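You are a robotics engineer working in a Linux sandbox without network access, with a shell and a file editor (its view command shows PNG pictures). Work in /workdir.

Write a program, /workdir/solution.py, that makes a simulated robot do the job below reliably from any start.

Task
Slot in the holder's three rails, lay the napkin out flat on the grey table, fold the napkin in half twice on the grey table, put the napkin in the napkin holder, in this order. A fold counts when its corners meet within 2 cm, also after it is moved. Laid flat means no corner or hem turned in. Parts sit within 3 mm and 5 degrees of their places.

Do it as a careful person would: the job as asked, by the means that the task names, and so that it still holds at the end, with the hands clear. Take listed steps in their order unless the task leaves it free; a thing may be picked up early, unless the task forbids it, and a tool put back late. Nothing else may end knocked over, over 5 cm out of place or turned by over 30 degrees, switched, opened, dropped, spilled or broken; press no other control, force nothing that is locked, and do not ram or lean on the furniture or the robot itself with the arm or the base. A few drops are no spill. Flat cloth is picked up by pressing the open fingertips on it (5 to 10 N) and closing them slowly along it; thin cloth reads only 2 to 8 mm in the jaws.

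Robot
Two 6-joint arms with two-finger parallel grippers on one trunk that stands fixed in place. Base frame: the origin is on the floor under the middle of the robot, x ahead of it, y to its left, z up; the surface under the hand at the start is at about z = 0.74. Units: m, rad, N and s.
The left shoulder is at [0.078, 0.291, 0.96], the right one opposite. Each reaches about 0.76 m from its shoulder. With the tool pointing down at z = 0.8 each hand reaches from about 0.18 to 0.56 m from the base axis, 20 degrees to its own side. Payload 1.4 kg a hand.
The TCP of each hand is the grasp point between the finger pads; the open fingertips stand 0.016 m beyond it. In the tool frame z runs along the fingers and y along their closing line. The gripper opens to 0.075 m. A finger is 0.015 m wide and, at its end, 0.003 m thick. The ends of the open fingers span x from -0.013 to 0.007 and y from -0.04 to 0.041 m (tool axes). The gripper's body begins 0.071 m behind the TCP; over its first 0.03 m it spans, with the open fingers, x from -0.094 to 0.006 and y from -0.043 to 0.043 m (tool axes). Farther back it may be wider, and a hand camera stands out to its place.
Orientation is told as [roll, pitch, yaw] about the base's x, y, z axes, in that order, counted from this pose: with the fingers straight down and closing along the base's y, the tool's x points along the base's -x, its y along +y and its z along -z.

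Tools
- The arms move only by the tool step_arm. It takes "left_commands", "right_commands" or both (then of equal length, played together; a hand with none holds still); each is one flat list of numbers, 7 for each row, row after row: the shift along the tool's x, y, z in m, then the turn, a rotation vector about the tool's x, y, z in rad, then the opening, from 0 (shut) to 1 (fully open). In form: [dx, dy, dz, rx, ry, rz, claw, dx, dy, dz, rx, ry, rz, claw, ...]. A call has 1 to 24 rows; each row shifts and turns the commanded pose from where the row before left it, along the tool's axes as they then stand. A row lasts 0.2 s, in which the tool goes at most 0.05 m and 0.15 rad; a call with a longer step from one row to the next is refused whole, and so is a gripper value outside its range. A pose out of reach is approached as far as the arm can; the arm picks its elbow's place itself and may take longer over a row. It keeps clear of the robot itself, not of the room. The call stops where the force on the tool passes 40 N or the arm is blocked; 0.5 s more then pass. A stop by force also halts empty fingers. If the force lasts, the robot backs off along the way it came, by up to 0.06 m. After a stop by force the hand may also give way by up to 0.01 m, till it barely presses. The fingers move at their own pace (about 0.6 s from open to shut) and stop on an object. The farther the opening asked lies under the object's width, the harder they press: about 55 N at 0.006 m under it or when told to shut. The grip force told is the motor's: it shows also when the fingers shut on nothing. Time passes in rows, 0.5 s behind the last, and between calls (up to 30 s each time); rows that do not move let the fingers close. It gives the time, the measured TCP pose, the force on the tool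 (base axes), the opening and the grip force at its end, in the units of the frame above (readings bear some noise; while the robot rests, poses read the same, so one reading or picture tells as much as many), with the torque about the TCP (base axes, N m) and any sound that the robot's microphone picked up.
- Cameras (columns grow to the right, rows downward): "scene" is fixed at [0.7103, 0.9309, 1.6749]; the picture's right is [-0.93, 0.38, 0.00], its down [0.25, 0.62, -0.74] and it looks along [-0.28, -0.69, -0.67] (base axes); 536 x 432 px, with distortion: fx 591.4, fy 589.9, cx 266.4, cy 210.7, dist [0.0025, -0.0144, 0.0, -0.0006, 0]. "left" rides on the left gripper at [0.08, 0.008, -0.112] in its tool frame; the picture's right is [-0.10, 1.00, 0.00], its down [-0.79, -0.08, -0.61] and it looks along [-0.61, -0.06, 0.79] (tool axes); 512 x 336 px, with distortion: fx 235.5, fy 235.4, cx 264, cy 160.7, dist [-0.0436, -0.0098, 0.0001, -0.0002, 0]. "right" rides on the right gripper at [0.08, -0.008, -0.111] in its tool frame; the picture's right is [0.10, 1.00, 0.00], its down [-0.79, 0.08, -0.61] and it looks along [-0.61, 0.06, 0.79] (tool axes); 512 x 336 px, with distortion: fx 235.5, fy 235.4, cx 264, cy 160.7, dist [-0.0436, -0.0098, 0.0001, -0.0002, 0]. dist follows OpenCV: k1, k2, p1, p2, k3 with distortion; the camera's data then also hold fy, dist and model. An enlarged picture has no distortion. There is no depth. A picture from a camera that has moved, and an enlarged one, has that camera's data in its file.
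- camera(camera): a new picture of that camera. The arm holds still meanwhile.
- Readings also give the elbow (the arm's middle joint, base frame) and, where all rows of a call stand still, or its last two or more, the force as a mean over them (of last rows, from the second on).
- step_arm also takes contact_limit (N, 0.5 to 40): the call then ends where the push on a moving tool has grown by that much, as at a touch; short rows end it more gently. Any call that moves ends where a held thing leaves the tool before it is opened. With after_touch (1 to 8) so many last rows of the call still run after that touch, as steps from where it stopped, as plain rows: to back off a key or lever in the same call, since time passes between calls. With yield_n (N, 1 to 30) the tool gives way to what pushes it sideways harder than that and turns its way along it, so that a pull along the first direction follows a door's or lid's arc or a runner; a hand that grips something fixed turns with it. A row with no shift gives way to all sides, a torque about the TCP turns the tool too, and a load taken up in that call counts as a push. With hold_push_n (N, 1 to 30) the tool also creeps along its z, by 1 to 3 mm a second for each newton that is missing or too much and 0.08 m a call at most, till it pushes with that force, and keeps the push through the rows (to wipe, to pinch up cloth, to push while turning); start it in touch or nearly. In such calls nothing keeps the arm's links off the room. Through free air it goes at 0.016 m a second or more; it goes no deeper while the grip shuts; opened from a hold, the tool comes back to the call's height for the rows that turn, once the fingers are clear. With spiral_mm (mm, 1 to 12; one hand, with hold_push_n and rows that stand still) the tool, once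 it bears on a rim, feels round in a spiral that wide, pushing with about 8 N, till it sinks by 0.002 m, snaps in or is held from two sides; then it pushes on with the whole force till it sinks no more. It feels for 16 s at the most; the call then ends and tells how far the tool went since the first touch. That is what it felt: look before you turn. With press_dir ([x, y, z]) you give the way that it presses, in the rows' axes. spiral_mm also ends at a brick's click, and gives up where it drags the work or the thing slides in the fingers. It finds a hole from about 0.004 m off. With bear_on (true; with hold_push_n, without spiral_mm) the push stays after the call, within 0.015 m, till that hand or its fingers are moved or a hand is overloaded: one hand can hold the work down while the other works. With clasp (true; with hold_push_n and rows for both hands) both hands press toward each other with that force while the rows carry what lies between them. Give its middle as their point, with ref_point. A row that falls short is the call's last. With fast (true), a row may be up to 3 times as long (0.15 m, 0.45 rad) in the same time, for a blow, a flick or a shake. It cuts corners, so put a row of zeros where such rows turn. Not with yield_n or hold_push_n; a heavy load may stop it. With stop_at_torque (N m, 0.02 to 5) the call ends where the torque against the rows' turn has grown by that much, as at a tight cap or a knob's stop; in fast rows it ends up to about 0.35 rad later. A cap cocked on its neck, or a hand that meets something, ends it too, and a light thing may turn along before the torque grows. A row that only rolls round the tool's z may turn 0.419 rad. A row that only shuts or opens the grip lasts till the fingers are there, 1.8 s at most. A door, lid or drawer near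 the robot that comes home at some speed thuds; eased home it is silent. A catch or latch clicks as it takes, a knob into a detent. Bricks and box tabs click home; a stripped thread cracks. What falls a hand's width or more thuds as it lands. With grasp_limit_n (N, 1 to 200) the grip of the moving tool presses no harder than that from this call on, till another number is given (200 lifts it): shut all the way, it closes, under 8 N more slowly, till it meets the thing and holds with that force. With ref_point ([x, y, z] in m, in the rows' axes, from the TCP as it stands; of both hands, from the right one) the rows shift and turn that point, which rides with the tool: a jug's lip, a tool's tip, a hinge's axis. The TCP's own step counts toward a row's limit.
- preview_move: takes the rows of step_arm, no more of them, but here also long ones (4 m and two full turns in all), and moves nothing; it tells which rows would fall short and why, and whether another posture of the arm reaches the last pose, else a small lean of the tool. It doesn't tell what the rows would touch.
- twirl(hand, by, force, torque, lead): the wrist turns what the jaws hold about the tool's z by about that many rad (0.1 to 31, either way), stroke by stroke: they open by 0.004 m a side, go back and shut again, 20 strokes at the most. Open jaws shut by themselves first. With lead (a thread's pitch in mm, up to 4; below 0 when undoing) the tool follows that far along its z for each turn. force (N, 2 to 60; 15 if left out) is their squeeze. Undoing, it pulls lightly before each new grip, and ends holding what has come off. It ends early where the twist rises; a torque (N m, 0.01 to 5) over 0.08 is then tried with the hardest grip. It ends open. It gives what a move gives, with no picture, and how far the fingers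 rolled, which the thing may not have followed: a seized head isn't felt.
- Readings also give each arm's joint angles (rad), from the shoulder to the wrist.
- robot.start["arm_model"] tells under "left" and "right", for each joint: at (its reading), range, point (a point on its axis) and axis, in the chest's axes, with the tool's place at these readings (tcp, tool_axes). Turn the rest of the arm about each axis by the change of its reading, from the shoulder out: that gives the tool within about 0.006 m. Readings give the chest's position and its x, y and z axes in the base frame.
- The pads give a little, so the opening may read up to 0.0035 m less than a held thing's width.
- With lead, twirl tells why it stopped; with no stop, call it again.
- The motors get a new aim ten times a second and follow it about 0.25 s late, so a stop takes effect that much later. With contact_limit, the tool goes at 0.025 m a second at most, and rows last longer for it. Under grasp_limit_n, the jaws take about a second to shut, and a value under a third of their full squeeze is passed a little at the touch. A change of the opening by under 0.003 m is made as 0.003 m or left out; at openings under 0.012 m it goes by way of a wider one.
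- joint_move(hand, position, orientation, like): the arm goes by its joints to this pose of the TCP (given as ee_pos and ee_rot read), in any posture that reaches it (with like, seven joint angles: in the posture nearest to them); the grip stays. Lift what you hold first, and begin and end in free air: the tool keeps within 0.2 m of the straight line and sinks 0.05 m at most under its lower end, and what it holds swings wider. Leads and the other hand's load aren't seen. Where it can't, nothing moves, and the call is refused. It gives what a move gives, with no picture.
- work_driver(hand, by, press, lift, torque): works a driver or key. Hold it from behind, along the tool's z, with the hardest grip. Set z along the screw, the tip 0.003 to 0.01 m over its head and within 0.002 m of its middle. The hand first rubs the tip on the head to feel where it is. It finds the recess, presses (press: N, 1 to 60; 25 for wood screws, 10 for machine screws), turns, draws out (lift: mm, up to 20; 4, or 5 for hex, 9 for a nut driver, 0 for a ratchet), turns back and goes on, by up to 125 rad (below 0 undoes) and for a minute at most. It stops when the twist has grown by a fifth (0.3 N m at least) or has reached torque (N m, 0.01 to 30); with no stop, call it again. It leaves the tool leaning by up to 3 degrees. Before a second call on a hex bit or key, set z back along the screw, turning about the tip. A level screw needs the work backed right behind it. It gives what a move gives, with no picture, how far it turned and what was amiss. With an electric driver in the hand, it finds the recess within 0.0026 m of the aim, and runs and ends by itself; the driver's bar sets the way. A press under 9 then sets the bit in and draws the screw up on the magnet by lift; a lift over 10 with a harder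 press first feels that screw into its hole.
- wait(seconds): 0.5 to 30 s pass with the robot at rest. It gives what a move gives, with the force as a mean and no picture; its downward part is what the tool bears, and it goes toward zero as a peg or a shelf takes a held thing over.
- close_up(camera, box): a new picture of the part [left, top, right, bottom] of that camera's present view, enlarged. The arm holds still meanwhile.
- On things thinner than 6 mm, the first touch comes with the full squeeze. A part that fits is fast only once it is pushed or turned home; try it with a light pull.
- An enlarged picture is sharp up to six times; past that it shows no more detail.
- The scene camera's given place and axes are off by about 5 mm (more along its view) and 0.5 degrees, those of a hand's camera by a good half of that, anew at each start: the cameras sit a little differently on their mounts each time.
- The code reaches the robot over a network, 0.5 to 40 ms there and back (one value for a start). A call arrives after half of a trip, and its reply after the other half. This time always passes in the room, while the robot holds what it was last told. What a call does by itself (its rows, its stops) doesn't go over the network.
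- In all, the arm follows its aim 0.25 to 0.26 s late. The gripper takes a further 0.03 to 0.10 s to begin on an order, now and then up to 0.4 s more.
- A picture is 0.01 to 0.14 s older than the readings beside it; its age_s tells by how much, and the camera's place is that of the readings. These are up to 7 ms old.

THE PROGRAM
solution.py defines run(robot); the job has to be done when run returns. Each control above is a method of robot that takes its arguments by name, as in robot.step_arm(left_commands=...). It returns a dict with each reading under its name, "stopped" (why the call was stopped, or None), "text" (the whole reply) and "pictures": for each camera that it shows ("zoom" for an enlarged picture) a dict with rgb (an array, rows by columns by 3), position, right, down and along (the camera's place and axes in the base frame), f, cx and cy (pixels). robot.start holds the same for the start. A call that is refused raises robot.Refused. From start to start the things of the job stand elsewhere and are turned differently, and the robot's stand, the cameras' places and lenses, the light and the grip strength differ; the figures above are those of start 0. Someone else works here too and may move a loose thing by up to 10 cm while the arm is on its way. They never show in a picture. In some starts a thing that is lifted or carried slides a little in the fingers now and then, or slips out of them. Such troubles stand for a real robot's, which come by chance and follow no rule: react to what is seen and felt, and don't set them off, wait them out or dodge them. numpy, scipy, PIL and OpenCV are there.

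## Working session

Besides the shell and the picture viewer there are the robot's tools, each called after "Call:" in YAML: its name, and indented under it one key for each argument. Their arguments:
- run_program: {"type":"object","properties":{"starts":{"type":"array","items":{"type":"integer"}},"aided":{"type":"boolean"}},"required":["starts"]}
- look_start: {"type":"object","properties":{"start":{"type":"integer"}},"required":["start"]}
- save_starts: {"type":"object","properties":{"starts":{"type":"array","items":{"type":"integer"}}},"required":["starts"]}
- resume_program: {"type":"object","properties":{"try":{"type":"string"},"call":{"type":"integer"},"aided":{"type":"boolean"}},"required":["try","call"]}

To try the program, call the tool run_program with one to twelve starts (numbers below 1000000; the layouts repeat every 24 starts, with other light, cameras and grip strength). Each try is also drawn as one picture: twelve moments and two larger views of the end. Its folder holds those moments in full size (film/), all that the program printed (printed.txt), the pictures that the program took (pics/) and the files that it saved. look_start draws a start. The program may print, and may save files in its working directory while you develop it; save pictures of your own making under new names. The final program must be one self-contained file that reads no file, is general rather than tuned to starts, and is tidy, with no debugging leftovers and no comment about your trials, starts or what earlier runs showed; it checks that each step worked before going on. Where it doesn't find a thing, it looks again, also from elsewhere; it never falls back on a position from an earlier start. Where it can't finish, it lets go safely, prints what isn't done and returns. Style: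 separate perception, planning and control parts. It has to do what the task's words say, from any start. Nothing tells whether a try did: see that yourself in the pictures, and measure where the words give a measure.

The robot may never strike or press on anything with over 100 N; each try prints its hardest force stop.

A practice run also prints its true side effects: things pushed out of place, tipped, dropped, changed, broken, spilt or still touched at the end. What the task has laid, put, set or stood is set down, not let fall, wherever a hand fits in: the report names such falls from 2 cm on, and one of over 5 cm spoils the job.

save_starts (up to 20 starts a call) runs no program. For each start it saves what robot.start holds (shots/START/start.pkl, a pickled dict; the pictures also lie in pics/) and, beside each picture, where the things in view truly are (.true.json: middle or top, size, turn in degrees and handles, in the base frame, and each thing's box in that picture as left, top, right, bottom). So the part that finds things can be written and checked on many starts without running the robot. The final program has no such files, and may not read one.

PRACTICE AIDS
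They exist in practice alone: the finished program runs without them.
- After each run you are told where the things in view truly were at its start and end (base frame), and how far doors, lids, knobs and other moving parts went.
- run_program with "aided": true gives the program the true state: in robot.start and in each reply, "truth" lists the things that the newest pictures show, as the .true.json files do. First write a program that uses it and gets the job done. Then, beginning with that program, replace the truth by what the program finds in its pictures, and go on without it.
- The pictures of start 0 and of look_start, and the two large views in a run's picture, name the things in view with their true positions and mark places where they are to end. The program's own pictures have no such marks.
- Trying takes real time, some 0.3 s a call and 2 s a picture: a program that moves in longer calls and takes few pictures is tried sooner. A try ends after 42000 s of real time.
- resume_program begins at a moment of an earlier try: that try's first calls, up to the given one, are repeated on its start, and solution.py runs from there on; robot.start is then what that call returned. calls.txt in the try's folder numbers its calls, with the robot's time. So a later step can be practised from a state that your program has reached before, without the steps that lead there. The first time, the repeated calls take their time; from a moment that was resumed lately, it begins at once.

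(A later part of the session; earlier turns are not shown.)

```bash
cd /workdir && cat parts/p44* parts/p42*
```

```text
# =============================================================================
# Planning: where to take the napkin
# =============================================================================

class Grip:
    """A pinch of cloth next to a tip of its outline. It raises a pleat along the hem that runs most nearly toward `toward`.

    Wide jaws take all layers, narrow ones often just the uppermost."""

    WIDE, NARROW, CREST = 0.068, 0.046, 0.046

    def __init__(self, arm, corner, toward, opening):
        self.arm, self.corner, self.toward, self.opening = arm, corner, toward, opening
        self.pose, self.cost = None, np.inf

    @property
    def point(self):
        return self.pose @ FINGERTIP

    @property
    def at_corner(self):
        return self.corner.flaw < 2.6

    @property
    def hem(self):
        return max(self.corner.hems, key=lambda hem: hem @ self.toward) if self.at_corner else self.toward

    @property
    def yaw(self):
        """The hand's yaw at which the hem runs across, toward the other hand."""
        return tool_yaw(self.pose) + wrap(-self.arm.side * np.pi / 2 - heading(self.hem))

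    def plan(self, cloth, holder, lean=0.0):
        """Finds how the hand can stand at the tip, and where. Tells whether it can."""
        point = at_height(self.corner.point + 0.06 * self.corner.inward - 0.028 * self.hem, TABLE_Z)
        self.pose, self.cost = pinch_pose(self.arm, point, heading(self.hem), 1.6, holder, lean)
        if self.cost > 0.6:
            pose, cost = pinch_pose(self.arm, point, heading(-self.hem), 0.55, holder, -lean)
            if cost + 0.3 < self.cost:
                self.pose, self.cost = pose, cost + 0.3
        return self.pose is not None and self.place(cloth, holder)

    def place(self, cloth, holder, margin=0.006):
        """Shifts the pinch to the place nearest to the tip that has both fingers on the cloth. Tells whether there is one."""
        tip, closing = self.corner.point, self.pose.R[:, 1]
        inset = self.CREST - margin if self.at_corner else self.opening / 2 + 0.003
        pads = np.array([side * inset * closing + s * unit(np.cross(closing, UP)) for side in (-1, 1) for s in (-0.006, 0.006)])
        shifts = Chart((-0.07, -0.07), (0.07, 0.07), 0.002).points(0.0).reshape(-1, 3)
        depth = ndimage.distance_transform_edt(cloth) * TABLE_CHART.cell
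        index = TABLE_CHART.index((tip + shifts)[:, None] + pads)
        fits = ndimage.map_coordinates(depth, np.moveaxis(index, -1, 0), order=1).min(axis=1) > margin
        fits &= np.abs(holder.inverse() @ ((tip + shifts)[:, None] + pads))[..., :2].max(axis=-1).min(axis=1) > BASE_HALF + 0.012
        fits &= ((tip + shifts)[:, None] + pads)[..., 0].min(axis=1) > holder.p[0] - TABLE_BEFORE + 0.005
        if not fits.any():
            return False
        point = at_height(tip + shifts[fits][np.linalg.norm(shifts[fits], axis=1).argmin()], TABLE_Z)
        pose = tip_pose(point, self.pose.R)
        if not can_pinch(self.arm, pose, holder):
            pose = pinch_pose(self.arm, point, tool_yaw(pose), 0.27, holder)[0]
        self.pose = self.pose if pose is None else pose
        return pose is not None


def backed_off(pose, back=0.09):
    return pose.shifted(-back * pose.R[:, 2])


def hovering(pose):
    return pose.shifted(0.08 * UP)


def grip_choices(napkin):
    """The corner-like tips, and the outermost points all round."""
    choices = [corner for corner in napkin.corners if corner.flaw < 3.5]
    for angle in np.arange(0, 2 * np.pi, np.pi / 8):
        tip = napkin.points[(napkin.points @ direction(angle)).argmax()]
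        if all(norm(tip - other.point) > 0.03 for other in choices):
            inward = unit(napkin.points[np.linalg.norm(napkin.points - tip, axis=1) < 0.04].mean(axis=0) - tip)
            choices.append(Corner(tip, inward, (rot(0.7 * UP) @ inward, rot(-0.7 * UP) @ inward), 4.5))
    return choices


def hem_side(napkin, one, two):
    """The direction, square to the line between two tips, in which less cloth lies beyond it, and how far that reaches."""
    normal = unit(np.cross(two.point - one.point, UP))
    return min(((sign * normal, ((napkin.points - one.point) @ (sign * normal)).max()) for sign in (1, -1)), key=lambda side: side[1])


def tip_cost(corner, shun):
    """Small for a tip that looks like one of the napkin's own corners. shun lists places, each with a cost of its own."""
    return 2.25 * np.log(np.clip(corner.flaw, 0.8, 4.5)) + sum(cost for place, cost in shun if norm(corner.point - place) < 0.06)


def likely_hems(napkin, shun):
    """Pairs of tips, the left one first, each with a cost that is small if they may well be the corners of one hem."""
    pairs, share = [], napkin.area / NAPKIN_SIDE ** 2
    for one, two in itertools.combinations(sorted(grip_choices(napkin), key=lambda corner: -corner.point[1]), 2):
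        spare = norm(two.point - one.point) - NAPKIN_SIDE
        if spare > -0.18:
            cost = share * (47 * hem_side(napkin, one, two)[1] + 36 * max(0.0, -spare)) + 66 * np.clip(spare - 0.01, 0.0, 0.1)
            pairs.append((cost + tip_cost(one, shun) + tip_cost(two, shun) + 3 * share * unit(two.point - one.point)[1], one, two))
    return sorted(pairs, key=lambda pair: pair[0])


def choose_grips(napkin, hems, arms, holder):
    """The cost of the likeliest of these hems that the hands reach, and a grip for each hand on it, or no grips."""
    best = (np.inf, [])
    for cost, one, two in hems[:12]:
        line, outer = unit(two.point - one.point), hem_side(napkin, one, two)[0]
        if cost > best[0] or line[1] > -0.1:
            continue
        grips = [Grip(arm, corner, unit(arm.side * line + 0.35 * outer * (corner.flaw < 2.6)), Grip.WIDE) for arm, corner in zip(arms, (one, two))]
        for lean in (0.0, 0.3, 0.6):
            if not all(grip.plan(napkin.mask, holder, lean) for grip in grips):
                break
            if clearance({grip.arm: grip.pose for grip in grips}) > 0.035:
                best = min(best, (cost + sum(2 * max(0.0, grip.cost - 0.4) for grip in grips), grips), key=lambda pair: pair[0])
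                break
    return best


def bring_within_reach(napkin, one, two, holder):
    """The motion of the napkin on the table that sets these two tips abreast before the hands, beside the holder."""
    turn = Pose().turned(np.clip(wrap(np.pi / 2 - heading(one.point - two.point)), -0.8, 0.8) * UP, napkin.centre)
    tips, points = turn @ np.array([one.point, two.point]), turn @ napkin.points
    ahead = max(np.clip(tips[:, 0].mean(), 0.32, 0.47) - tips[:, 0].mean(), holder.p[0] - TABLE_BEFORE - 0.03 - points[:, 0].min())
    aside = min(-0.06 - tips[:, 1].mean(), holder.p[1] - BASE_HALF - 0.03 - points[:, 1].max())
    return turn.shifted([ahead, aside, 0.0])


def stroke(arm, spot, motion, yaws, holder):
    """The arm's poses that take a spot on the table along with a motion, from the first of these yaws that it can. Or None."""
    frames = [Pose(spot).toward(motion @ Pose(spot), part) for part in (0.0, 0.33, 0.67, 1.0)]
    for yaw in yaws:
        poses = [pinch_pose(arm, frame.p, yaw + frame.yaw, 0.0, holder, np.interp(frame.p[0], (0.29, 0.39), (-0.4, 0.0)))[0]
                 for frame in frames]
        if None not in poses:
            return poses
    return None


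def plan_slide(arms, spots, motion, holder):
    """One arm's stroke that takes one of these spots along with a motion. None if no arm can."""
    for spot in spots:
        middle = (2 * spot + motion @ spot) / 3
        for arm in sorted(arms, key=lambda arm: norm(spot + motion @ spot - 2 * arm.chain.base)):
            yaws = heading(outward(arm, middle)) - motion.yaw / 2 + np.array([0.0, 0.5, -0.5, 1.0, -1.0, 1.5, -1.5])
            poses = stroke(arm, spot, motion, yaws, holder)
            if poses:
                return {arm: poses}
    return None


def plan_turn(arms, frames, holder):
    """Strokes of both hands that take the spread napkin from each of these frames to the next. None if the arms can't."""
    strokes = []
    for begin, end in zip(frames, frames[1:]):
        motion = end @ begin.inverse()
        for across in np.pi / 2 - motion.yaw / 2 + np.array([0.0, 0.3, -0.3, 0.6, 0.9]):
            both = {arm: stroke(arm, begin.p + 0.115 * arm.side * direction(across), motion,
                                -motion.yaw / 2 - arm.side * np.array([0.3, 0.6, 0.0, 0.9]), holder) for arm in arms}
            if all(both.values()) and min(clearance(dict(zip(both, poses))) for poses in zip(*both.values())) > 0.03:
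                strokes.append(both)
                break
        else:
            return None
    return strokes


class Comb:
    """Strokes of both hands that push a spread napkin's near hem over the table's edge, and pull it back by the far one.

    ends has, for each hand, the near and the far end of the cloth in its lane."""

    INSET = 0.045

    def __init__(self, arms, napkin, holder):
        self.holder, self.edge = holder, holder.p[0] - TABLE_BEFORE
        x, y, _ = napkin.points.T
        self.ends = {}
        for arm in arms:
            lane = napkin.centre[1] + np.clip(np.ptp(y[np.abs(x - napkin.centre[0]) < 0.004]) / 2 - 0.065, 0.075, 0.095) * arm.side
            tracks = [x[np.abs(y - lane - finger) < 0.004] for finger in (-0.03, 0.03)]
            if min(map(len, tracks)) > 0:
                ends = max(map(min, tracks)), min(map(max, tracks))
                self.ends[arm] = np.array([[end, lane, TABLE_Z] for end in ends])
        self.nears, self.fars = np.array([ends[:, 0] for ends in self.ends.values()]).reshape(-1, 2).T
        self.spread = len(self.ends) == 2 and (self.fars - self.nears).min() > 0.19

    def both(self, spots, motion):
        strokes = {arm: stroke(arm, spot, motion, -arm.side * np.array([0.0, 0.3, 0.6]), self.holder) for arm, spot in spots.items()}
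        return strokes if all(strokes.values()) else None

    def push_and_pull(self, middle):
        """Both strokes, or None if the arms can't make them. The first comes back till most of the cloth lies on the table."""
        tuck = NAPKIN_SIDE - (self.fars - self.nears).min()
        way = min(self.nears.max() + np.clip(tuck + 0.035, 0.085, 0.125), self.fars.min() - 0.125) - self.edge
        pushed = min(way, self.fars.min() - self.edge - 0.185)
        spots = {arm: np.array([max(self.edge + 0.018, 0.2) + way, *ends[0, 1:]]) for arm, ends in self.ends.items()}
        out, back = (self.both(spots, Pose([-length, 0.0, 0.0])) for length in (way, pushed))
        pull = self.pull(middle, pushed, (way - pushed) / 3)
        log('COMB', (self.nears * 1000).round(), (self.fars * 1000).round(), f'edge {self.edge:.3f} way {way:.3f} {pushed:.3f}', bool(out), bool(pull))  #DEV
        return [{arm: out[arm] + back[arm][-1:] for arm in out}, pull] if out and back and pull else None

    def pull(self, middle, pushed=0.0, deeper=0.0):
        """The stroke that squares the far hem, and draws the napkin as near to this middle as the arms can. Or None."""
        inset = self.INSET + deeper
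        spots = {arm: ends[1] - [pushed + inset, 0.0, 0.0] for arm, ends in self.ends.items()}
        left, right = spots.values()
        line = flat_pose((left + right) / 2, np.clip(heading(left - right) - np.pi / 2, -0.2, 0.2))
        for short in (-0.02, 0.0, 0.02, 0.04):
            strokes = self.both(spots, Pose(middle + [NAPKIN_SIDE / 2 - inset - short, 0.0, 0.0]) @ line.inverse())
            if strokes:
                log('PULL', short, round(line.yaw, 2))  #DEV
                return strokes
        return None


def choose_tip(napkin, arm, holder, shun):
    """A grip on the likeliest corner that the arm reaches, in a list that is empty if there is none."""
    for corner in sorted(grip_choices(napkin), key=lambda corner: tip_cost(corner, shun)):
        grip = Grip(arm, corner, outward(arm, corner.point), Grip.NARROW)
        if grip.plan(napkin.mask, holder):
            return [grip]
    return []


def leaning_off(arm, holder):
    """The pose in which a hand that holds a corner at the table leaves most room for the other one."""
    poses = [carry_pose(at_height(arm.tip, TABLE_Z + 0.025), -arm.side * yaw, lean) for lean in (0.8, 0.6, 0.4, 0.0) for yaw in (1.2, 1.4, 1.6)]
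    return next((pose for pose in poses if can_pinch(arm, pose, holder)), arm.goal)


def choose_apex(napkin, arm, other, holder):
    """A grip on the far end of the hem that runs from the other arm's corner, in a list that is empty if there is none."""
    held = at_height(other.tip, TABLE_Z)

    def cost(corner):
        beyond = (napkin.points - held) @ unit(np.cross(UP, corner.point - held)) * other.side
        return tip_cost(corner, []) + 60 * beyond[napkin.points[:, 0] > held[0] + 0.08].max() + 10 * abs(norm(corner.point - held) - 0.3)

    for corner in sorted((tip for tip in grip_choices(napkin) if tip.point[0] > held[0] + 0.1 and 0.16 < norm(tip.point - held) < 0.37), key=cost):
        grip = Grip(arm, corner, unit(at_height(held - corner.point, 0.0)), Grip.NARROW)
        for lean in (0.0, 0.3, 0.6):
            if grip.plan(napkin.mask, holder, lean) and clearance({arm: grip.pose, other: other.goal}) > 0.03:
                return [grip]
    return []


def dangling(arm, tip, roll):
    """A pose with the fingertips at this high point, rolled by so much, that leans no more than the arm needs."""
    way = outward(arm, tip)
    poses = [tip_pose(tip, tool_axes(heading(way) + roll, lean * way)) for lean in np.arange(0.0, 1.9, 0.1)]
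    return next((more for pose, more in zip(poses, poses[1:]) if can_hold(arm, pose)), poses[-1])


def pointing(point, yaw, back, lean=1.3):
    """A nearly level hand that points at this point from so far back, its fingers side by side."""
    return carry_pose(point - back * direction(yaw), yaw, lean)


def tip_pose(tip, axes):
    """The tool's pose that has its fingertips at this point."""
    return Pose(np.asarray(tip, float) - axes @ FINGERTIP, axes)


def outward(arm, point):
    return direction(heading(np.asarray(point) - arm.chain.base))


def carry_pose(tip, yaw, lean=0.0):
    """The fingers leaning by so much about their closing line, away from the camera's side."""
    return tip_pose(tip, tool_axes(yaw, lean * direction(yaw)))


def arms_apart(joints):
    """The gap between two arms at these joint angles."""
    return balls_apart(*(arm.chain.body(q) for arm, q in joints.items()))


def clearance(poses):
    return arms_apart({arm: arm.chain.solve(pose)[0] for arm, pose in poses.items()})


def route_clearance(joints, stages):
    """The least gap between the arms, or one and the stand, on swings through stages of joint angles."""
    gaps = []
    for stage in stages:
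        for part in np.linspace(0.1, 1, 10):
            now = {arm: q + part * (stage.get(arm, q) - q) for arm, q in joints.items()}
            gaps += [arms_apart(now)] + [arm.chain.off_stand(now[arm]) + 0.013 for arm in stage]
        joints = {**joints, **stage}
    return min(gaps)


def plan_route(joints, goals, idle):
    """Stages of poses that take the arms from these joint angles to their goals, clear of the robot. Idle arms may make way."""
    singly = [{arm: pose} for arm, pose in goals.items()]
    aside = {arm: rest_pose(arm) for arm in joints if arm in goals or arm in idle}
    halfway = {arm: arm.chain.forward((joints[arm] + arm.chain.solve(pose)[0]) / 2) for arm, pose in goals.items()}
    routes = [[goals], singly, singly[::-1]]
    routes += [[{arm: pose.shifted([out, 0.0, 0.0]) for arm, pose in halfway.items()}, goals] for out in (0.05, 0.1)]
    routes += [[{arm: pose}, goals] for arm, pose in aside.items()] + [[aside, goals]]
    best = (-np.inf, None)
    for route in routes:
        gap = route_clearance(joints, [{arm: arm.chain.solve(pose)[0] for arm, pose in stage.items()} for stage in route])
        best = (gap, route) if gap > best[0] + 0.003 else best
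        if gap > 0.025:
            break
    if best[0] < .025 or best[1] is not routes[0]: log(f'  ROUTE gap {best[0]:.3f}', [i for i, r in enumerate(routes) if r is best[1]], [[a.name for a in s] for s in best[1]])  #DEV
    return best[1]


def off_holder(arm, q, holder):
    """How far the hand, but for its fingertips, keeps from the holder."""
    balls = np.delete(arm.chain.body(q)[9:], 8, axis=0)
    return min(off_box(balls, holder, (BASE_HALF, BASE_HALF, POST_TOP)), balls_apart(balls, np.c_[holder @ PEARLS, [0.011] * 4]))


def can_hold(arm, pose):
    """Whether the arm reaches this pose clear of the stand."""
    q, reached = arm.chain.solve(pose)
    return reached and arm.chain.off_stand(q) > 0.018


def arching(begin, end, part, up):
    """The pose that has gone part of the way from one pose to another, and up of the way in height."""
    pose = begin.toward(end, part)
    return Pose(at_height(pose.p, begin.toward(end, up).p[2]), pose.R)


def can_pinch(arm, pose, holder):
    """Whether the arm reaches this low pose with something to spare, clear of the stand and the holder."""
    wrist = pose @ [-0.044, 0.0, -0.185] - arm.chain.base
    if norm(wrist[:2]) > 0.55 or abs(wrap(tool_yaw(pose) - heading(wrist))) > 2.0:
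        return False
    q, reached = arm.chain.solve(pose.shifted(0.008 * outward(arm, pose.p)))
    return reached and arm.chain.off_stand(q) > 0.022 and off_holder(arm, q, holder) > 0.003


def pinch_pose(arm, point, yaw, swerve, holder, lean=0.0):
    """A reachable pose with both fingertips level at this point, turned from yaw by swerve at most, and its cost.

    It leans by lean or more, if it can."""
    turns = np.arange(-int(swerve / 0.13), int(swerve / 0.13) + 1) * 0.13
    for cost, turn, lean in sorted((abs(turn) + 0.8 * abs(part - lean), turn, part) for turn in turns
                                   for part in np.arange(-6, 7) * 0.1):
        pose = carry_pose(point, yaw + turn, lean)
        if can_pinch(arm, pose, holder):
            return pose, cost
    return None, np.inf


def view_pose(arm, target, yaw, height, slant=0.31):
    """A reachable pose from which the arm's camera, about so high, sees the target clear of the fingers."""
    sight = unit([-0.3, 0.0, 0.95])
    for back in np.arange(0.0, 0.4, 0.03):
        for lift in (height, height - 0.03, height - 0.06):
            eye = target + lift * (UP - slant * direction(yaw)) - back * outward(arm, target)
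            eye[0] = max(eye[0], NEAREST_X)
            axes = tool_axes(yaw)
            turn = np.cross(axes @ sight, unit(target - eye))
            axes = rot(unit(turn) * np.arcsin(norm(turn))) @ axes
            pose = Pose(eye - axes @ arm.mount.p, axes)
            q, reached = arm.chain.solve(pose)
            if reached and pose.p[0] > NEAREST_X and pose.p[2] > TABLE_Z + 0.1 and arm.chain.off_stand(q) > 0.02:
                return pose
    return None


def rest_pose(arm, swing=0.0):
    """A pose out of the way, with the arm swung so much farther to its side."""
    return carry_pose([0.29 + 0.1 * swing ** 2, 0.42 * arm.side, 0.94 - 0.025 * swing], 0.0).turned(swing * arm.side * UP, arm.chain.base)


def out_of_sight(arm, eye, points):
    """The rest pose in which the arm hides the fewest of these points from the eye."""
    rays = (points - eye) / np.linalg.norm(points - eye, axis=1, keepdims=True)

    def hidden(pose):
        balls = arm.chain.body(arm.chain.solve(pose)[0])
        return (np.linalg.norm(np.cross(rays[:, None], balls[:, :3] - eye), axis=-1) < balls[:, 3] + 0.025).any(axis=1).sum()

    return min((rest_pose(arm, swing) for swing in (0.0, 0.3, 0.6, 0.9, 1.2)), key=hidden)


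def tool_yaw(pose):
    """The yaw that tool_axes takes for this pose, lean aside."""
    lean = np.cross(-UP, pose.R[:, 2])
    upright = rot(-unit(lean) * np.arccos(np.clip(-pose.R[2, 2], -1, 1))) @ pose.R
    return heading(-upright[:, 0])
```

```bash
cd /workdir && cat parts/p72* parts/p34* parts/p30*
```

```text
# =============================================================================
# The job: handling cloth
# =============================================================================

def tilted(pose, angle):
    """The pose with one finger lowered and the other raised."""
    return pose.turned(angle * unit(np.cross(pose.R[:, 1], UP)), pose @ FINGERTIP)


class ClothHands:
    """Pinches, lifts and lays the napkin."""

    PRESS = 8.0
    HOLDS = 0.0006

    def __init__(self, bench):
        self.bench, self.rig, self.drifts = bench, bench.rig, {}

    def holding(self):
        return [arm for arm in self.bench.arms if arm.opening == 0 and arm.width > self.HOLDS]

    def touch_down(self, poses):
        """Lowers the fingertips from just over the table onto it. Gives the poses at the height where they stand."""
        for depth in (0.006, 0.014):
            down = {arm: Way(pose.shifted(-depth * UP)) for arm, pose in poses.items()
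                    if depth < 0.01 or arm.miss[2] > -0.003}
            if down and not self.rig.move(down, speed=0.006, free=False):
                break
        for arm in poses:
            arm.stay()
        return {arm: tip_pose(arm.tip, pose.R) for arm, pose in poses.items()}

    def rock(self, standing, on_table=()):
        """Presses the standing fingertips down, and rocks them till both bear."""
        self.rig.move(*[{arm: Way(tilted(pose, 0.01 * part), push=-self.PRESS * UP) for arm, pose in standing.items()}
                        for part in (1.0, 1.1, -1.0, -1.1, 0.0, 0.1)], speed=0.05, free=False)
        for arm in standing:
            log('  pressed', arm.name, ((arm.tip - standing[arm] @ FINGERTIP) * 1000).round(1), 'tilt %.1f' % np.degrees(arm.pose.R[2, 1]))  #DEV
            if arm in on_table:
                self.bench.calibration.add_touch(arm, TABLE_Z + 0.001)
            arm.stay()
            arm.lead[:3] = 0.0

    def pinch(self, poses, opening, on_table=(), within=np.inf):
        """Presses the open fingertips on the cloth, within so much of their places, and shuts them. Gives the arms that hold none.

        drifts then tells how far each hand was drawn toward the finger that bore harder."""
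        rig = self.rig
        if not rig.move({arm: Way(pose.shifted(0.015 * UP), opening) for arm, pose in poses.items()}, speed=0.025, settle=0.002):
            self.withdraw(poses)
            return list(poses)
        standing = self.touch_down(poses)
        slips = {arm: at_height(standing[arm].p - pose.p, 0.0) for arm, pose in poses.items()}
        log('  slips', {a.name: (s @ poses[a].R[:, 1] * 1000).round(1) for a, s in slips.items()})  #DEV
        if any(abs(slips[arm] @ pose.R[:, 1]) > within for arm, pose in poses.items()):
            rig.move({arm: Way(arm.goal.shifted(0.012 * UP)) for arm in poses}, speed=0.012)
            rig.move({arm: Way(pose.shifted(0.015 * UP - slips[arm])) for arm, pose in poses.items()}, speed=0.025, settle=0.002)
            standing = self.touch_down({arm: pose.shifted(-slips[arm]) for arm, pose in poses.items()})
            log('  slips', {a.name: ((standing[a].p - p.p) @ p.R[:, 1] * 1000).round(1) for a, p in poses.items()})  #DEV
        self.rock(standing, on_table)
        ends, tips = {arm: arm.goal for arm in poses}, {arm: arm.tip for arm in poses}
        for press in self.PRESS * np.array([0.9, 0.4, 0.1, -0.1]):
            done = rig.move({arm: Way(end, 0.0, -press * UP) for arm, end in ends.items()},
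                            *[{arm: Way(push=-(press - less) * UP) for arm in poses} for less in (0.4, 0.8)],
                            speed=0.009, free=False)
            if done and all(arm.squeeze > 30 or arm.width < self.HOLDS for arm in poses):
                break
        self.drifts = {arm: (arm.tip - tip) @ arm.pose.R[:, 1] for arm, tip in tips.items()}
        rig.move({arm: Way(arm.goal.shifted(0.012 * UP)) for arm in poses}, speed=0.012)
        peep(rig, 'shut', poses)  #DEV
        log('  widths', {a.name: a.width for a in poses}, opening, 'drifts', [round(1000 * float(d), 1) for d in self.drifts.values()])  #DEV
        return [arm for arm in poses if arm not in self.holding()]

    def unpinch(self, arms, opening):
        """Undoes a pinch: the fingertips press the cloth flat again as they open."""
        self.rig.move({arm: Way(arm.goal.shifted(-0.012 * UP), push=-4.0 * UP) for arm in arms},
                      {arm: Way(opening=opening, push=-4.2 * UP) for arm in arms}, speed=0.009, free=False)
        self.withdraw(arms)

    def withdraw(self, arms):
        for arm in arms:
            arm.stay()
        self.rig.move({arm: Way(arm.goal.shifted(0.015 * UP)) for arm in arms},
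                      {arm: Way(backed_off(arm.goal.shifted(0.04 * UP), 0.04)) for arm in arms}, speed=0.025)

    def let_go(self, arms, opening=0.04):
        self.rig.move({arm: Way(arm.goal.shifted(0.001 * UP), opening) for arm in arms},
                      *[{arm: Way(arm.goal.shifted(rise * UP)) for arm in arms} for rise in (0.002, 0.004)], speed=0.025)
        self.withdraw(arms)

    def put_down(self):
        """Lowers what the hands still hold to the table, and lets go of it."""
        arms = self.holding()
        if arms:
            drop = min(arm.tip[2] - TABLE_Z - 0.01 - 0.02 * abs(arm.pose.R[2, 1]) for arm in arms)
            low = {arm: arm.goal.shifted(-drop * UP) for arm in arms}
            self.rig.move({arm: Way(pose) for arm, pose in low.items()}, speed=0.015, free=False)
            self.rig.move({arm: Way(opening=0.04) for arm in arms}, {arm: Way(backed_off(arm.goal, 0.07)) for arm in arms}, speed=0.015, free=False)

    def bear_on(self, poses):
        self.rig.move({arm: Way(pose.shifted(0.015 * UP)) for arm, pose in poses.items()}, speed=0.025, settle=0.003)
        self.rock(self.touch_down(poses))

    def press_along(self, *strokes):
        """Presses the open fingertips on the cloth, and takes it along through strokes, each a list of poses for each arm.

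        The hands go from one stroke to the next in turn, so that one of them always holds the cloth down."""
        for number, paths in enumerate(strokes):
            firsts = {arm: poses[0] for arm, poses in paths.items()}
            if number == 0:
                self.bench.travel({arm: hovering(pose) for arm, pose in firsts.items()}, 0.06)
                self.bear_on(firsts)
            else:
                for arm, pose in firsts.items():
                    self.rig.move({arm: Way(arm.goal.shifted(0.025 * UP))}, {arm: Way(pose.shifted(0.03 * UP))}, speed=0.025, free=False)
                    self.bear_on({arm: pose})
            slips = {arm: arm.tip - pose @ FINGERTIP for arm, pose in firsts.items()}
            self.rig.move(*[{arm: Way(pose.shifted(slips[arm]), push=-6.0 * UP) for arm, pose in zip(paths, poses)}
                            for poses in list(zip(*paths.values()))[1:]], speed=0.012, free=False)
            if len(paths) > 1: zoom(self.rig, 'z-comb', [.37, -.13, .74], .25)  #DEV
            if len(strokes) > 1 and number == 0 and 'release' in DEV: self.withdraw(paths); self.rig.robot.wait(seconds=2); zoom(self.rig, 'z-comb-free', [.37, -.13, .74], .25)  #DEV
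        self.withdraw(strokes[-1])

    def slide(self, spots, motion):
        """Slides the cloth by a motion, with one hand on one of these spots. Tells whether a hand could."""
        paths = plan_slide(self.bench.arms, spots, motion, self.bench.holder)
        log('SLIDE', paths and [(a.name, (p[0] @ FINGERTIP).round(3), (p[-1] @ FINGERTIP).round(3), round(motion.yaw, 2)) for a, p in paths.items()])  #DEV
        if paths:
            self.bench.rest([arm for arm in self.bench.arms if arm not in paths])
            self.press_along(paths)
        return bool(paths)

    @staticmethod
    def abreast(yaws, middle, across, span, tilt=0.0):
        """The leg that holds the hands so far apart about a middle; across points to the left hand.

        tilt leans the fingers away from the robot. They lean toward each other as the span and the arms' reach need it."""
        leg = {}
        for arm, yaw in yaws.items():
            tip = middle + arm.side * span / 2 * across
            lean = np.clip(max(4 * (0.28 - span), 9 * (norm((tip - arm.chain.base)[:2]) - 0.485)), 0.0, 0.6)
            leg[arm] = Way(tip_pose(tip, rot(-tilt * across) @ tool_axes(yaw, -arm.side * lean * across)))
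        return leg

    def stretch(self, yaws, middle, across, span, most):
        """Draws the hands apart till the cloth between them is taut. Gives that span."""
        left, right = self.rig.left, self.rig.right
        reached = (left.tip - right.tip) @ across
        while span < most and len(self.holding()) == 2:
            span, before = min(span + 0.015, most), reached
            self.rig.move(self.abreast(yaws, middle, across, span), speed=0.015, free=False)
            reached = (left.tip - right.tip) @ across
            log(f'  stretch {span:.3f} reached {reached:.3f}', left.width, right.width)  #DEV
            if reached < span - 0.014 or reached < min(span - 0.006, before + 0.008):
                return reached - 0.004
        return span


def outer_corner(view, frame, side, height, reach):
    """Where in this frame the cloth's corner lies that points to -x and to this side along y. None if none shows within reach."""
    rows, columns = np.nonzero(ndimage.binary_opening(view.purple > 0.14, np.ones((3, 3))))
    pixels = np.c_[columns, rows]
    points = view.on_level(pixels, TABLE_Z + height)
    local = frame.inverse() @ points
    near = np.flatnonzero((np.abs(local[:, :2]) < reach + 0.04).all(axis=1) & ((points - view.pose.p) @ view.pose.R[:, 2] > 0))
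    tip = near[np.argsort(local[near, 0] - 0.8 * side * local[near, 1])[:5]]
    if len(near) < 300 or not view.shows(pixels[tip], 3).all() or np.abs(local[tip, :2]).max() > reach:
        return None
    return at_height(local[tip].mean(axis=0), 0.0)


def layer_corners(view, frame):
    """Where in this frame, whose x points out of a folded napkin's corner, the corners of its layers show. None if they don't.

    The top layer's comes first: it ends where a wedge no longer fits between the edges' shadows. The others are tips of the outline."""
    chart = Chart((-0.075, -0.055), (0.035, 0.055), 0.00025)
    pixels = view.project(frame @ chart.points(0.001))
    shown = view.shows(pixels, 4)
    parts = ndimage.label(ndimage.binary_opening(view.sample(view.purple, pixels) > 0.14, np.ones((5, 5))))[0]
    cloth = ndimage.binary_fill_holes(parts == 1 + np.bincount(parts.ravel(), minlength=2)[1:].argmax())
    inner = ndimage.binary_erosion(cloth & shown, iterations=6)
    if inner.sum() < 5000:
        return None
    shade = np.log(view.rgb.sum(axis=2, dtype=np.float32) + 10)
    steep = view.sample(ndimage.gaussian_gradient_magnitude(shade - cv2.GaussianBlur(shade, (0, 0), 4.0), 1.5), pixels)
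    edges = np.clip(steep / np.median(steep[inner]) - 3.0, 0, 1)
    wedge = cv2.fillConvexPoly(np.zeros((141, 61), np.float32), np.array([[30, 140], [0, 70], [0, 0], [60, 0], [60, 70]]), 1.0)
    clear = np.argwhere(inner & (cv2.filter2D(np.maximum(edges, ~cloth) * shown, -1, wedge, anchor=(30, 140)) < 25))
    reach = (cloth * np.arange(len(cloth))[:, None]).max(axis=0)
    tips = [(reach[column], column) for column in signal.find_peaks(reach, prominence=4)[0] if shown[reach[column], column]]
    DEBUG['stack'] = (edges * cloth, cloth, clear, tips)  #DEV
    if len(clear) == 0 or not tips:
        return None
    top = view.on_level(pixels[tuple(clear[-1])], frame.p[2] + 0.006)
    return np.vstack([frame.inverse() @ top, chart.point(tips, 0.001)])


def widest_gap(corners):
    return np.linalg.norm(corners[:, None] - corners, axis=-1).max()


def top_shift(corners, spare=0.007):
    """The shift that brings the first of these corners within so much of the farthest one."""
    way = at_height(max(corners - corners[0], key=norm), 0.0)
    return unit(way) * max(0.0, norm(way) - spare)


def corner_gap(view, frame):
    """How far apart the layers' corners lie at this frame; inf if they don't show.

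    Seen aslant, the hems' mirror images make tips of their own, so those well behind the top corner are left out."""
    corners, eye = layer_corners(view, frame), frame.inverse() @ view.pose.p
    if corners is None:
        return np.inf
    if norm(eye[:2]) > 0.5 * eye[2]:
        corners = corners[corners[:, 0] > corners[0, 0] - 0.008]
    return widest_gap(corners)


def hanging_tip(view, line, bite=0.026):
    """The point so far in from the lowest tip of cloth that hangs about an upright line, and how wide the cloth shows there.

    The point is taken to lie as far away as the line. None if no cloth shows."""
    parts = ndimage.label(ndimage.binary_opening(view.purple > 0.14, np.ones((3, 3))) & ~view.hidden)[0]
    rows, columns = np.nonzero(parts)
    rays, level = view.rays(np.c_[columns, rows]), unit(at_height(line - view.pose.p, 0.0))
    points = view.pose.p + rays * ((line - view.pose.p) @ level / np.maximum(rays @ level, 1e-3))[:, None]
    near = (np.linalg.norm((points - line)[:, :2], axis=1) < 0.17) & (points[:, 2] > TABLE_Z + 0.03)
    counts = np.bincount(parts[rows, columns][near], minlength=1)
    if counts.max() < 300:
        return None
    points = points[near & (parts[rows, columns] == counts.argmax())]
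    ring = points[np.abs(np.linalg.norm(points - points[points[:, 2].argmin()], axis=1) - bite) < 0.002]
    return (ring.mean(axis=0), norm(np.ptp(ring, axis=0))) if len(ring) else None


def crossing(eyes, points):
    """The point that lies nearest to the lines from these eyes through these points."""
    across = [np.eye(3) - np.outer(unit(point - eye), unit(point - eye)) for eye, point in zip(eyes, points)]
    return np.linalg.lstsq(np.vstack(across), np.concatenate([each @ point for each, point in zip(across, points)]), rcond=None)[0]


# =============================================================================
# Perception: the napkin
# =============================================================================

TABLE_CHART = Chart((0.1, -0.75), (0.9, 0.5), 0.002)


class Corner:
    """A tip of the napkin's outline. flaw is small where it looks like one of its own corners, lying flat."""

    def __init__(self, point, inward, hems, flaw):
        self.point, self.inward, self.hems, self.flaw = point, inward, hems, flaw


class Sight:
    """What one picture shows of purple cloth, drawn on the table's plan."""

    def __init__(self, view, z=TABLE_Z + 0.001):
        self.view, self.z = view, z
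        points = TABLE_CHART.points(z)
        pixels = view.project(points)
        self.known = view.faces(points, 0.6) & view.shows(pixels, 2) & (view.sample(view.hidden, pixels) == 0)
        self.distance = np.where(self.known, np.linalg.norm(points - view.pose.p, axis=-1), np.inf)
        self.purple = view.sample(view.purple, pixels) * self.known
        self.light = view.sample(view.light, pixels)
        strong = self.purple[self.purple > 0.18]
        self.level = 0.5 * np.median(strong) if strong.size else 0.18
        self.cloth = ndimage.binary_fill_holes(ndimage.binary_opening(self.purple > self.level, np.ones((2, 2))))

    @property
    def rim(self):
        return self.cloth & ndimage.binary_dilation(self.known & ~self.cloth)

    def outline(self, region):
        """Points 1.5 mm apart round the cloth that lies in the region, and which of them are truly seen."""
        labels = ndimage.label(self.cloth)[0]
        counts = np.bincount(labels[region & self.cloth], minlength=1)
        if counts.max() < 100:
            return np.zeros((0, 3)), np.zeros(0, bool)
        piece = labels == counts.argmax()
        near = ndimage.binary_dilation(piece, iterations=2)
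        shade = np.where(ndimage.binary_erosion(piece), 2 * self.level, self.purple * near).astype(np.float32)
        fine = cv2.resize(shade, None, fx=3, fy=3, interpolation=cv2.INTER_LINEAR) > self.level
        ring = max(cv2.findContours(fine.astype(np.uint8), cv2.RETR_EXTERNAL, cv2.CHAIN_APPROX_NONE)[0], key=len)
        ring = ndimage.gaussian_filter1d((ring[:, 0, ::-1] - 1) / 3, 2, axis=0, mode="wrap")
        if cv2.contourArea(ring.astype(np.float32), True) < 0:
            ring = ring[::-1]
        run = np.r_[0, np.cumsum(np.linalg.norm(np.diff(ring, axis=0), axis=1))] * TABLE_CHART.cell
        ring = np.stack([np.interp(np.arange(0, run[-1], 0.0015), run, ring[:, i]) for i in (0, 1)], axis=1)
        seen = ndimage.binary_erosion(self.known, iterations=2)[tuple(np.round(ring).astype(int).T)]
        return TABLE_CHART.point(ring, self.z), seen

    def corners(self, region):
        points, seen = self.outline(region)
        if len(points) < 60:
            return []
        back, on = np.roll(points, 13, axis=0) - points, np.roll(points, -13, axis=0) - points
        angles = np.arctan2(np.cross(on, back)[:, 2], (on * back).sum(axis=1)) % (2 * np.pi)
        tips = (angles == ndimage.minimum_filter1d(angles, 17, mode="wrap")) & (angles < np.radians(152))
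        return [self.corner_at(points, i) for i in np.flatnonzero(tips)
                if seen.take(np.arange(i - 12, i + 13), mode="wrap").all()]

    def corner_at(self, points, index):
        """Fits the two hems that meet at this point of the outline."""
        hems, wobble = [], 0.0
        for sign in (1, -1):
            hem = points.take(index + sign * np.arange(3, 19), axis=0, mode="wrap")
            _, spread, axes = np.linalg.svd(hem - hem.mean(axis=0))
            hems.append((hem.mean(axis=0), axes[0] * np.sign(axes[0] @ (hem[-1] - hem[0]))))
            wobble += spread[1] / 4
        (first, one), (second, two) = hems
        angle, inward = np.arccos(np.clip(one @ two, -1, 1)), unit(one + two)
        meet = first + one * np.linalg.lstsq(np.c_[one, -two], second - first, rcond=None)[0][0]
        blunt = norm(meet - points[index])
        point = meet if blunt < 0.005 else points[index]
        wedge = np.array([point + a * one + b * two for a in np.linspace(0.005, 0.03, 7) for b in np.linspace(0.005, 0.03, 7)])
        shading = ndimage.map_coordinates(self.light, TABLE_CHART.index(wedge).T, order=1).std()
        flaws = np.array([(angle - np.pi / 2) / 0.2, wobble / 0.001, blunt / 0.003, shading / 0.06])
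        corner = Corner(point, inward, (one, two), norm(flaws))
        corner.flaws = flaws  #DEV
        return corner


class Napkin:
    """The napkin as several pictures show it together. found is False if none does."""

    def __init__(self, sights, keep_out=None):
        self.sights = sights
        nearest = np.argmin([sight.distance for sight in sights], axis=0)
        known = np.any([sight.known for sight in sights], axis=0)
        cloth = np.take_along_axis(np.array([sight.cloth for sight in sights]), nearest[None], axis=0)[0]
        labels = ndimage.label(cloth if keep_out is None else cloth & ~keep_out)[0]
        counts = np.bincount(labels[labels > 0], minlength=1)
        self.found = counts.max() * TABLE_CHART.cell ** 2 > 0.004
        if not self.found:
            return
        self.mask = ndimage.binary_fill_holes(labels == counts.argmax())
        self.points = TABLE_CHART.point(np.argwhere(self.mask), TABLE_Z)
        self.centre, self.area = self.points.mean(axis=0), len(self.points) * TABLE_CHART.cell ** 2
        self.unseen = TABLE_CHART.point(np.argwhere(ndimage.binary_dilation(self.mask, iterations=6) & ~known & ~self.mask),
                                        TABLE_Z)
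        self.corners = []
        for corner in sorted((c for sight in sights for c in sight.corners(self.mask)), key=lambda c: c.flaw):
            if all(norm(corner.point - other.point) > 0.025 for other in self.corners):
                self.corners.append(corner)

    def spots(self, toward):
        """Places where both open fingers stand well on the cloth, those ahead of its middle in this direction first."""
        depth = ndimage.distance_transform_edt(self.mask)[self.mask] * TABLE_CHART.cell
        inside = self.points[depth >= min(0.04, depth.max())]
        front = ((inside - self.centre) @ toward).max()
        return [inside[np.linalg.norm(inside - self.centre - part * front * toward, axis=1).argmin()] for part in (1.0, 0.7, 0.4, 0.0)]
```

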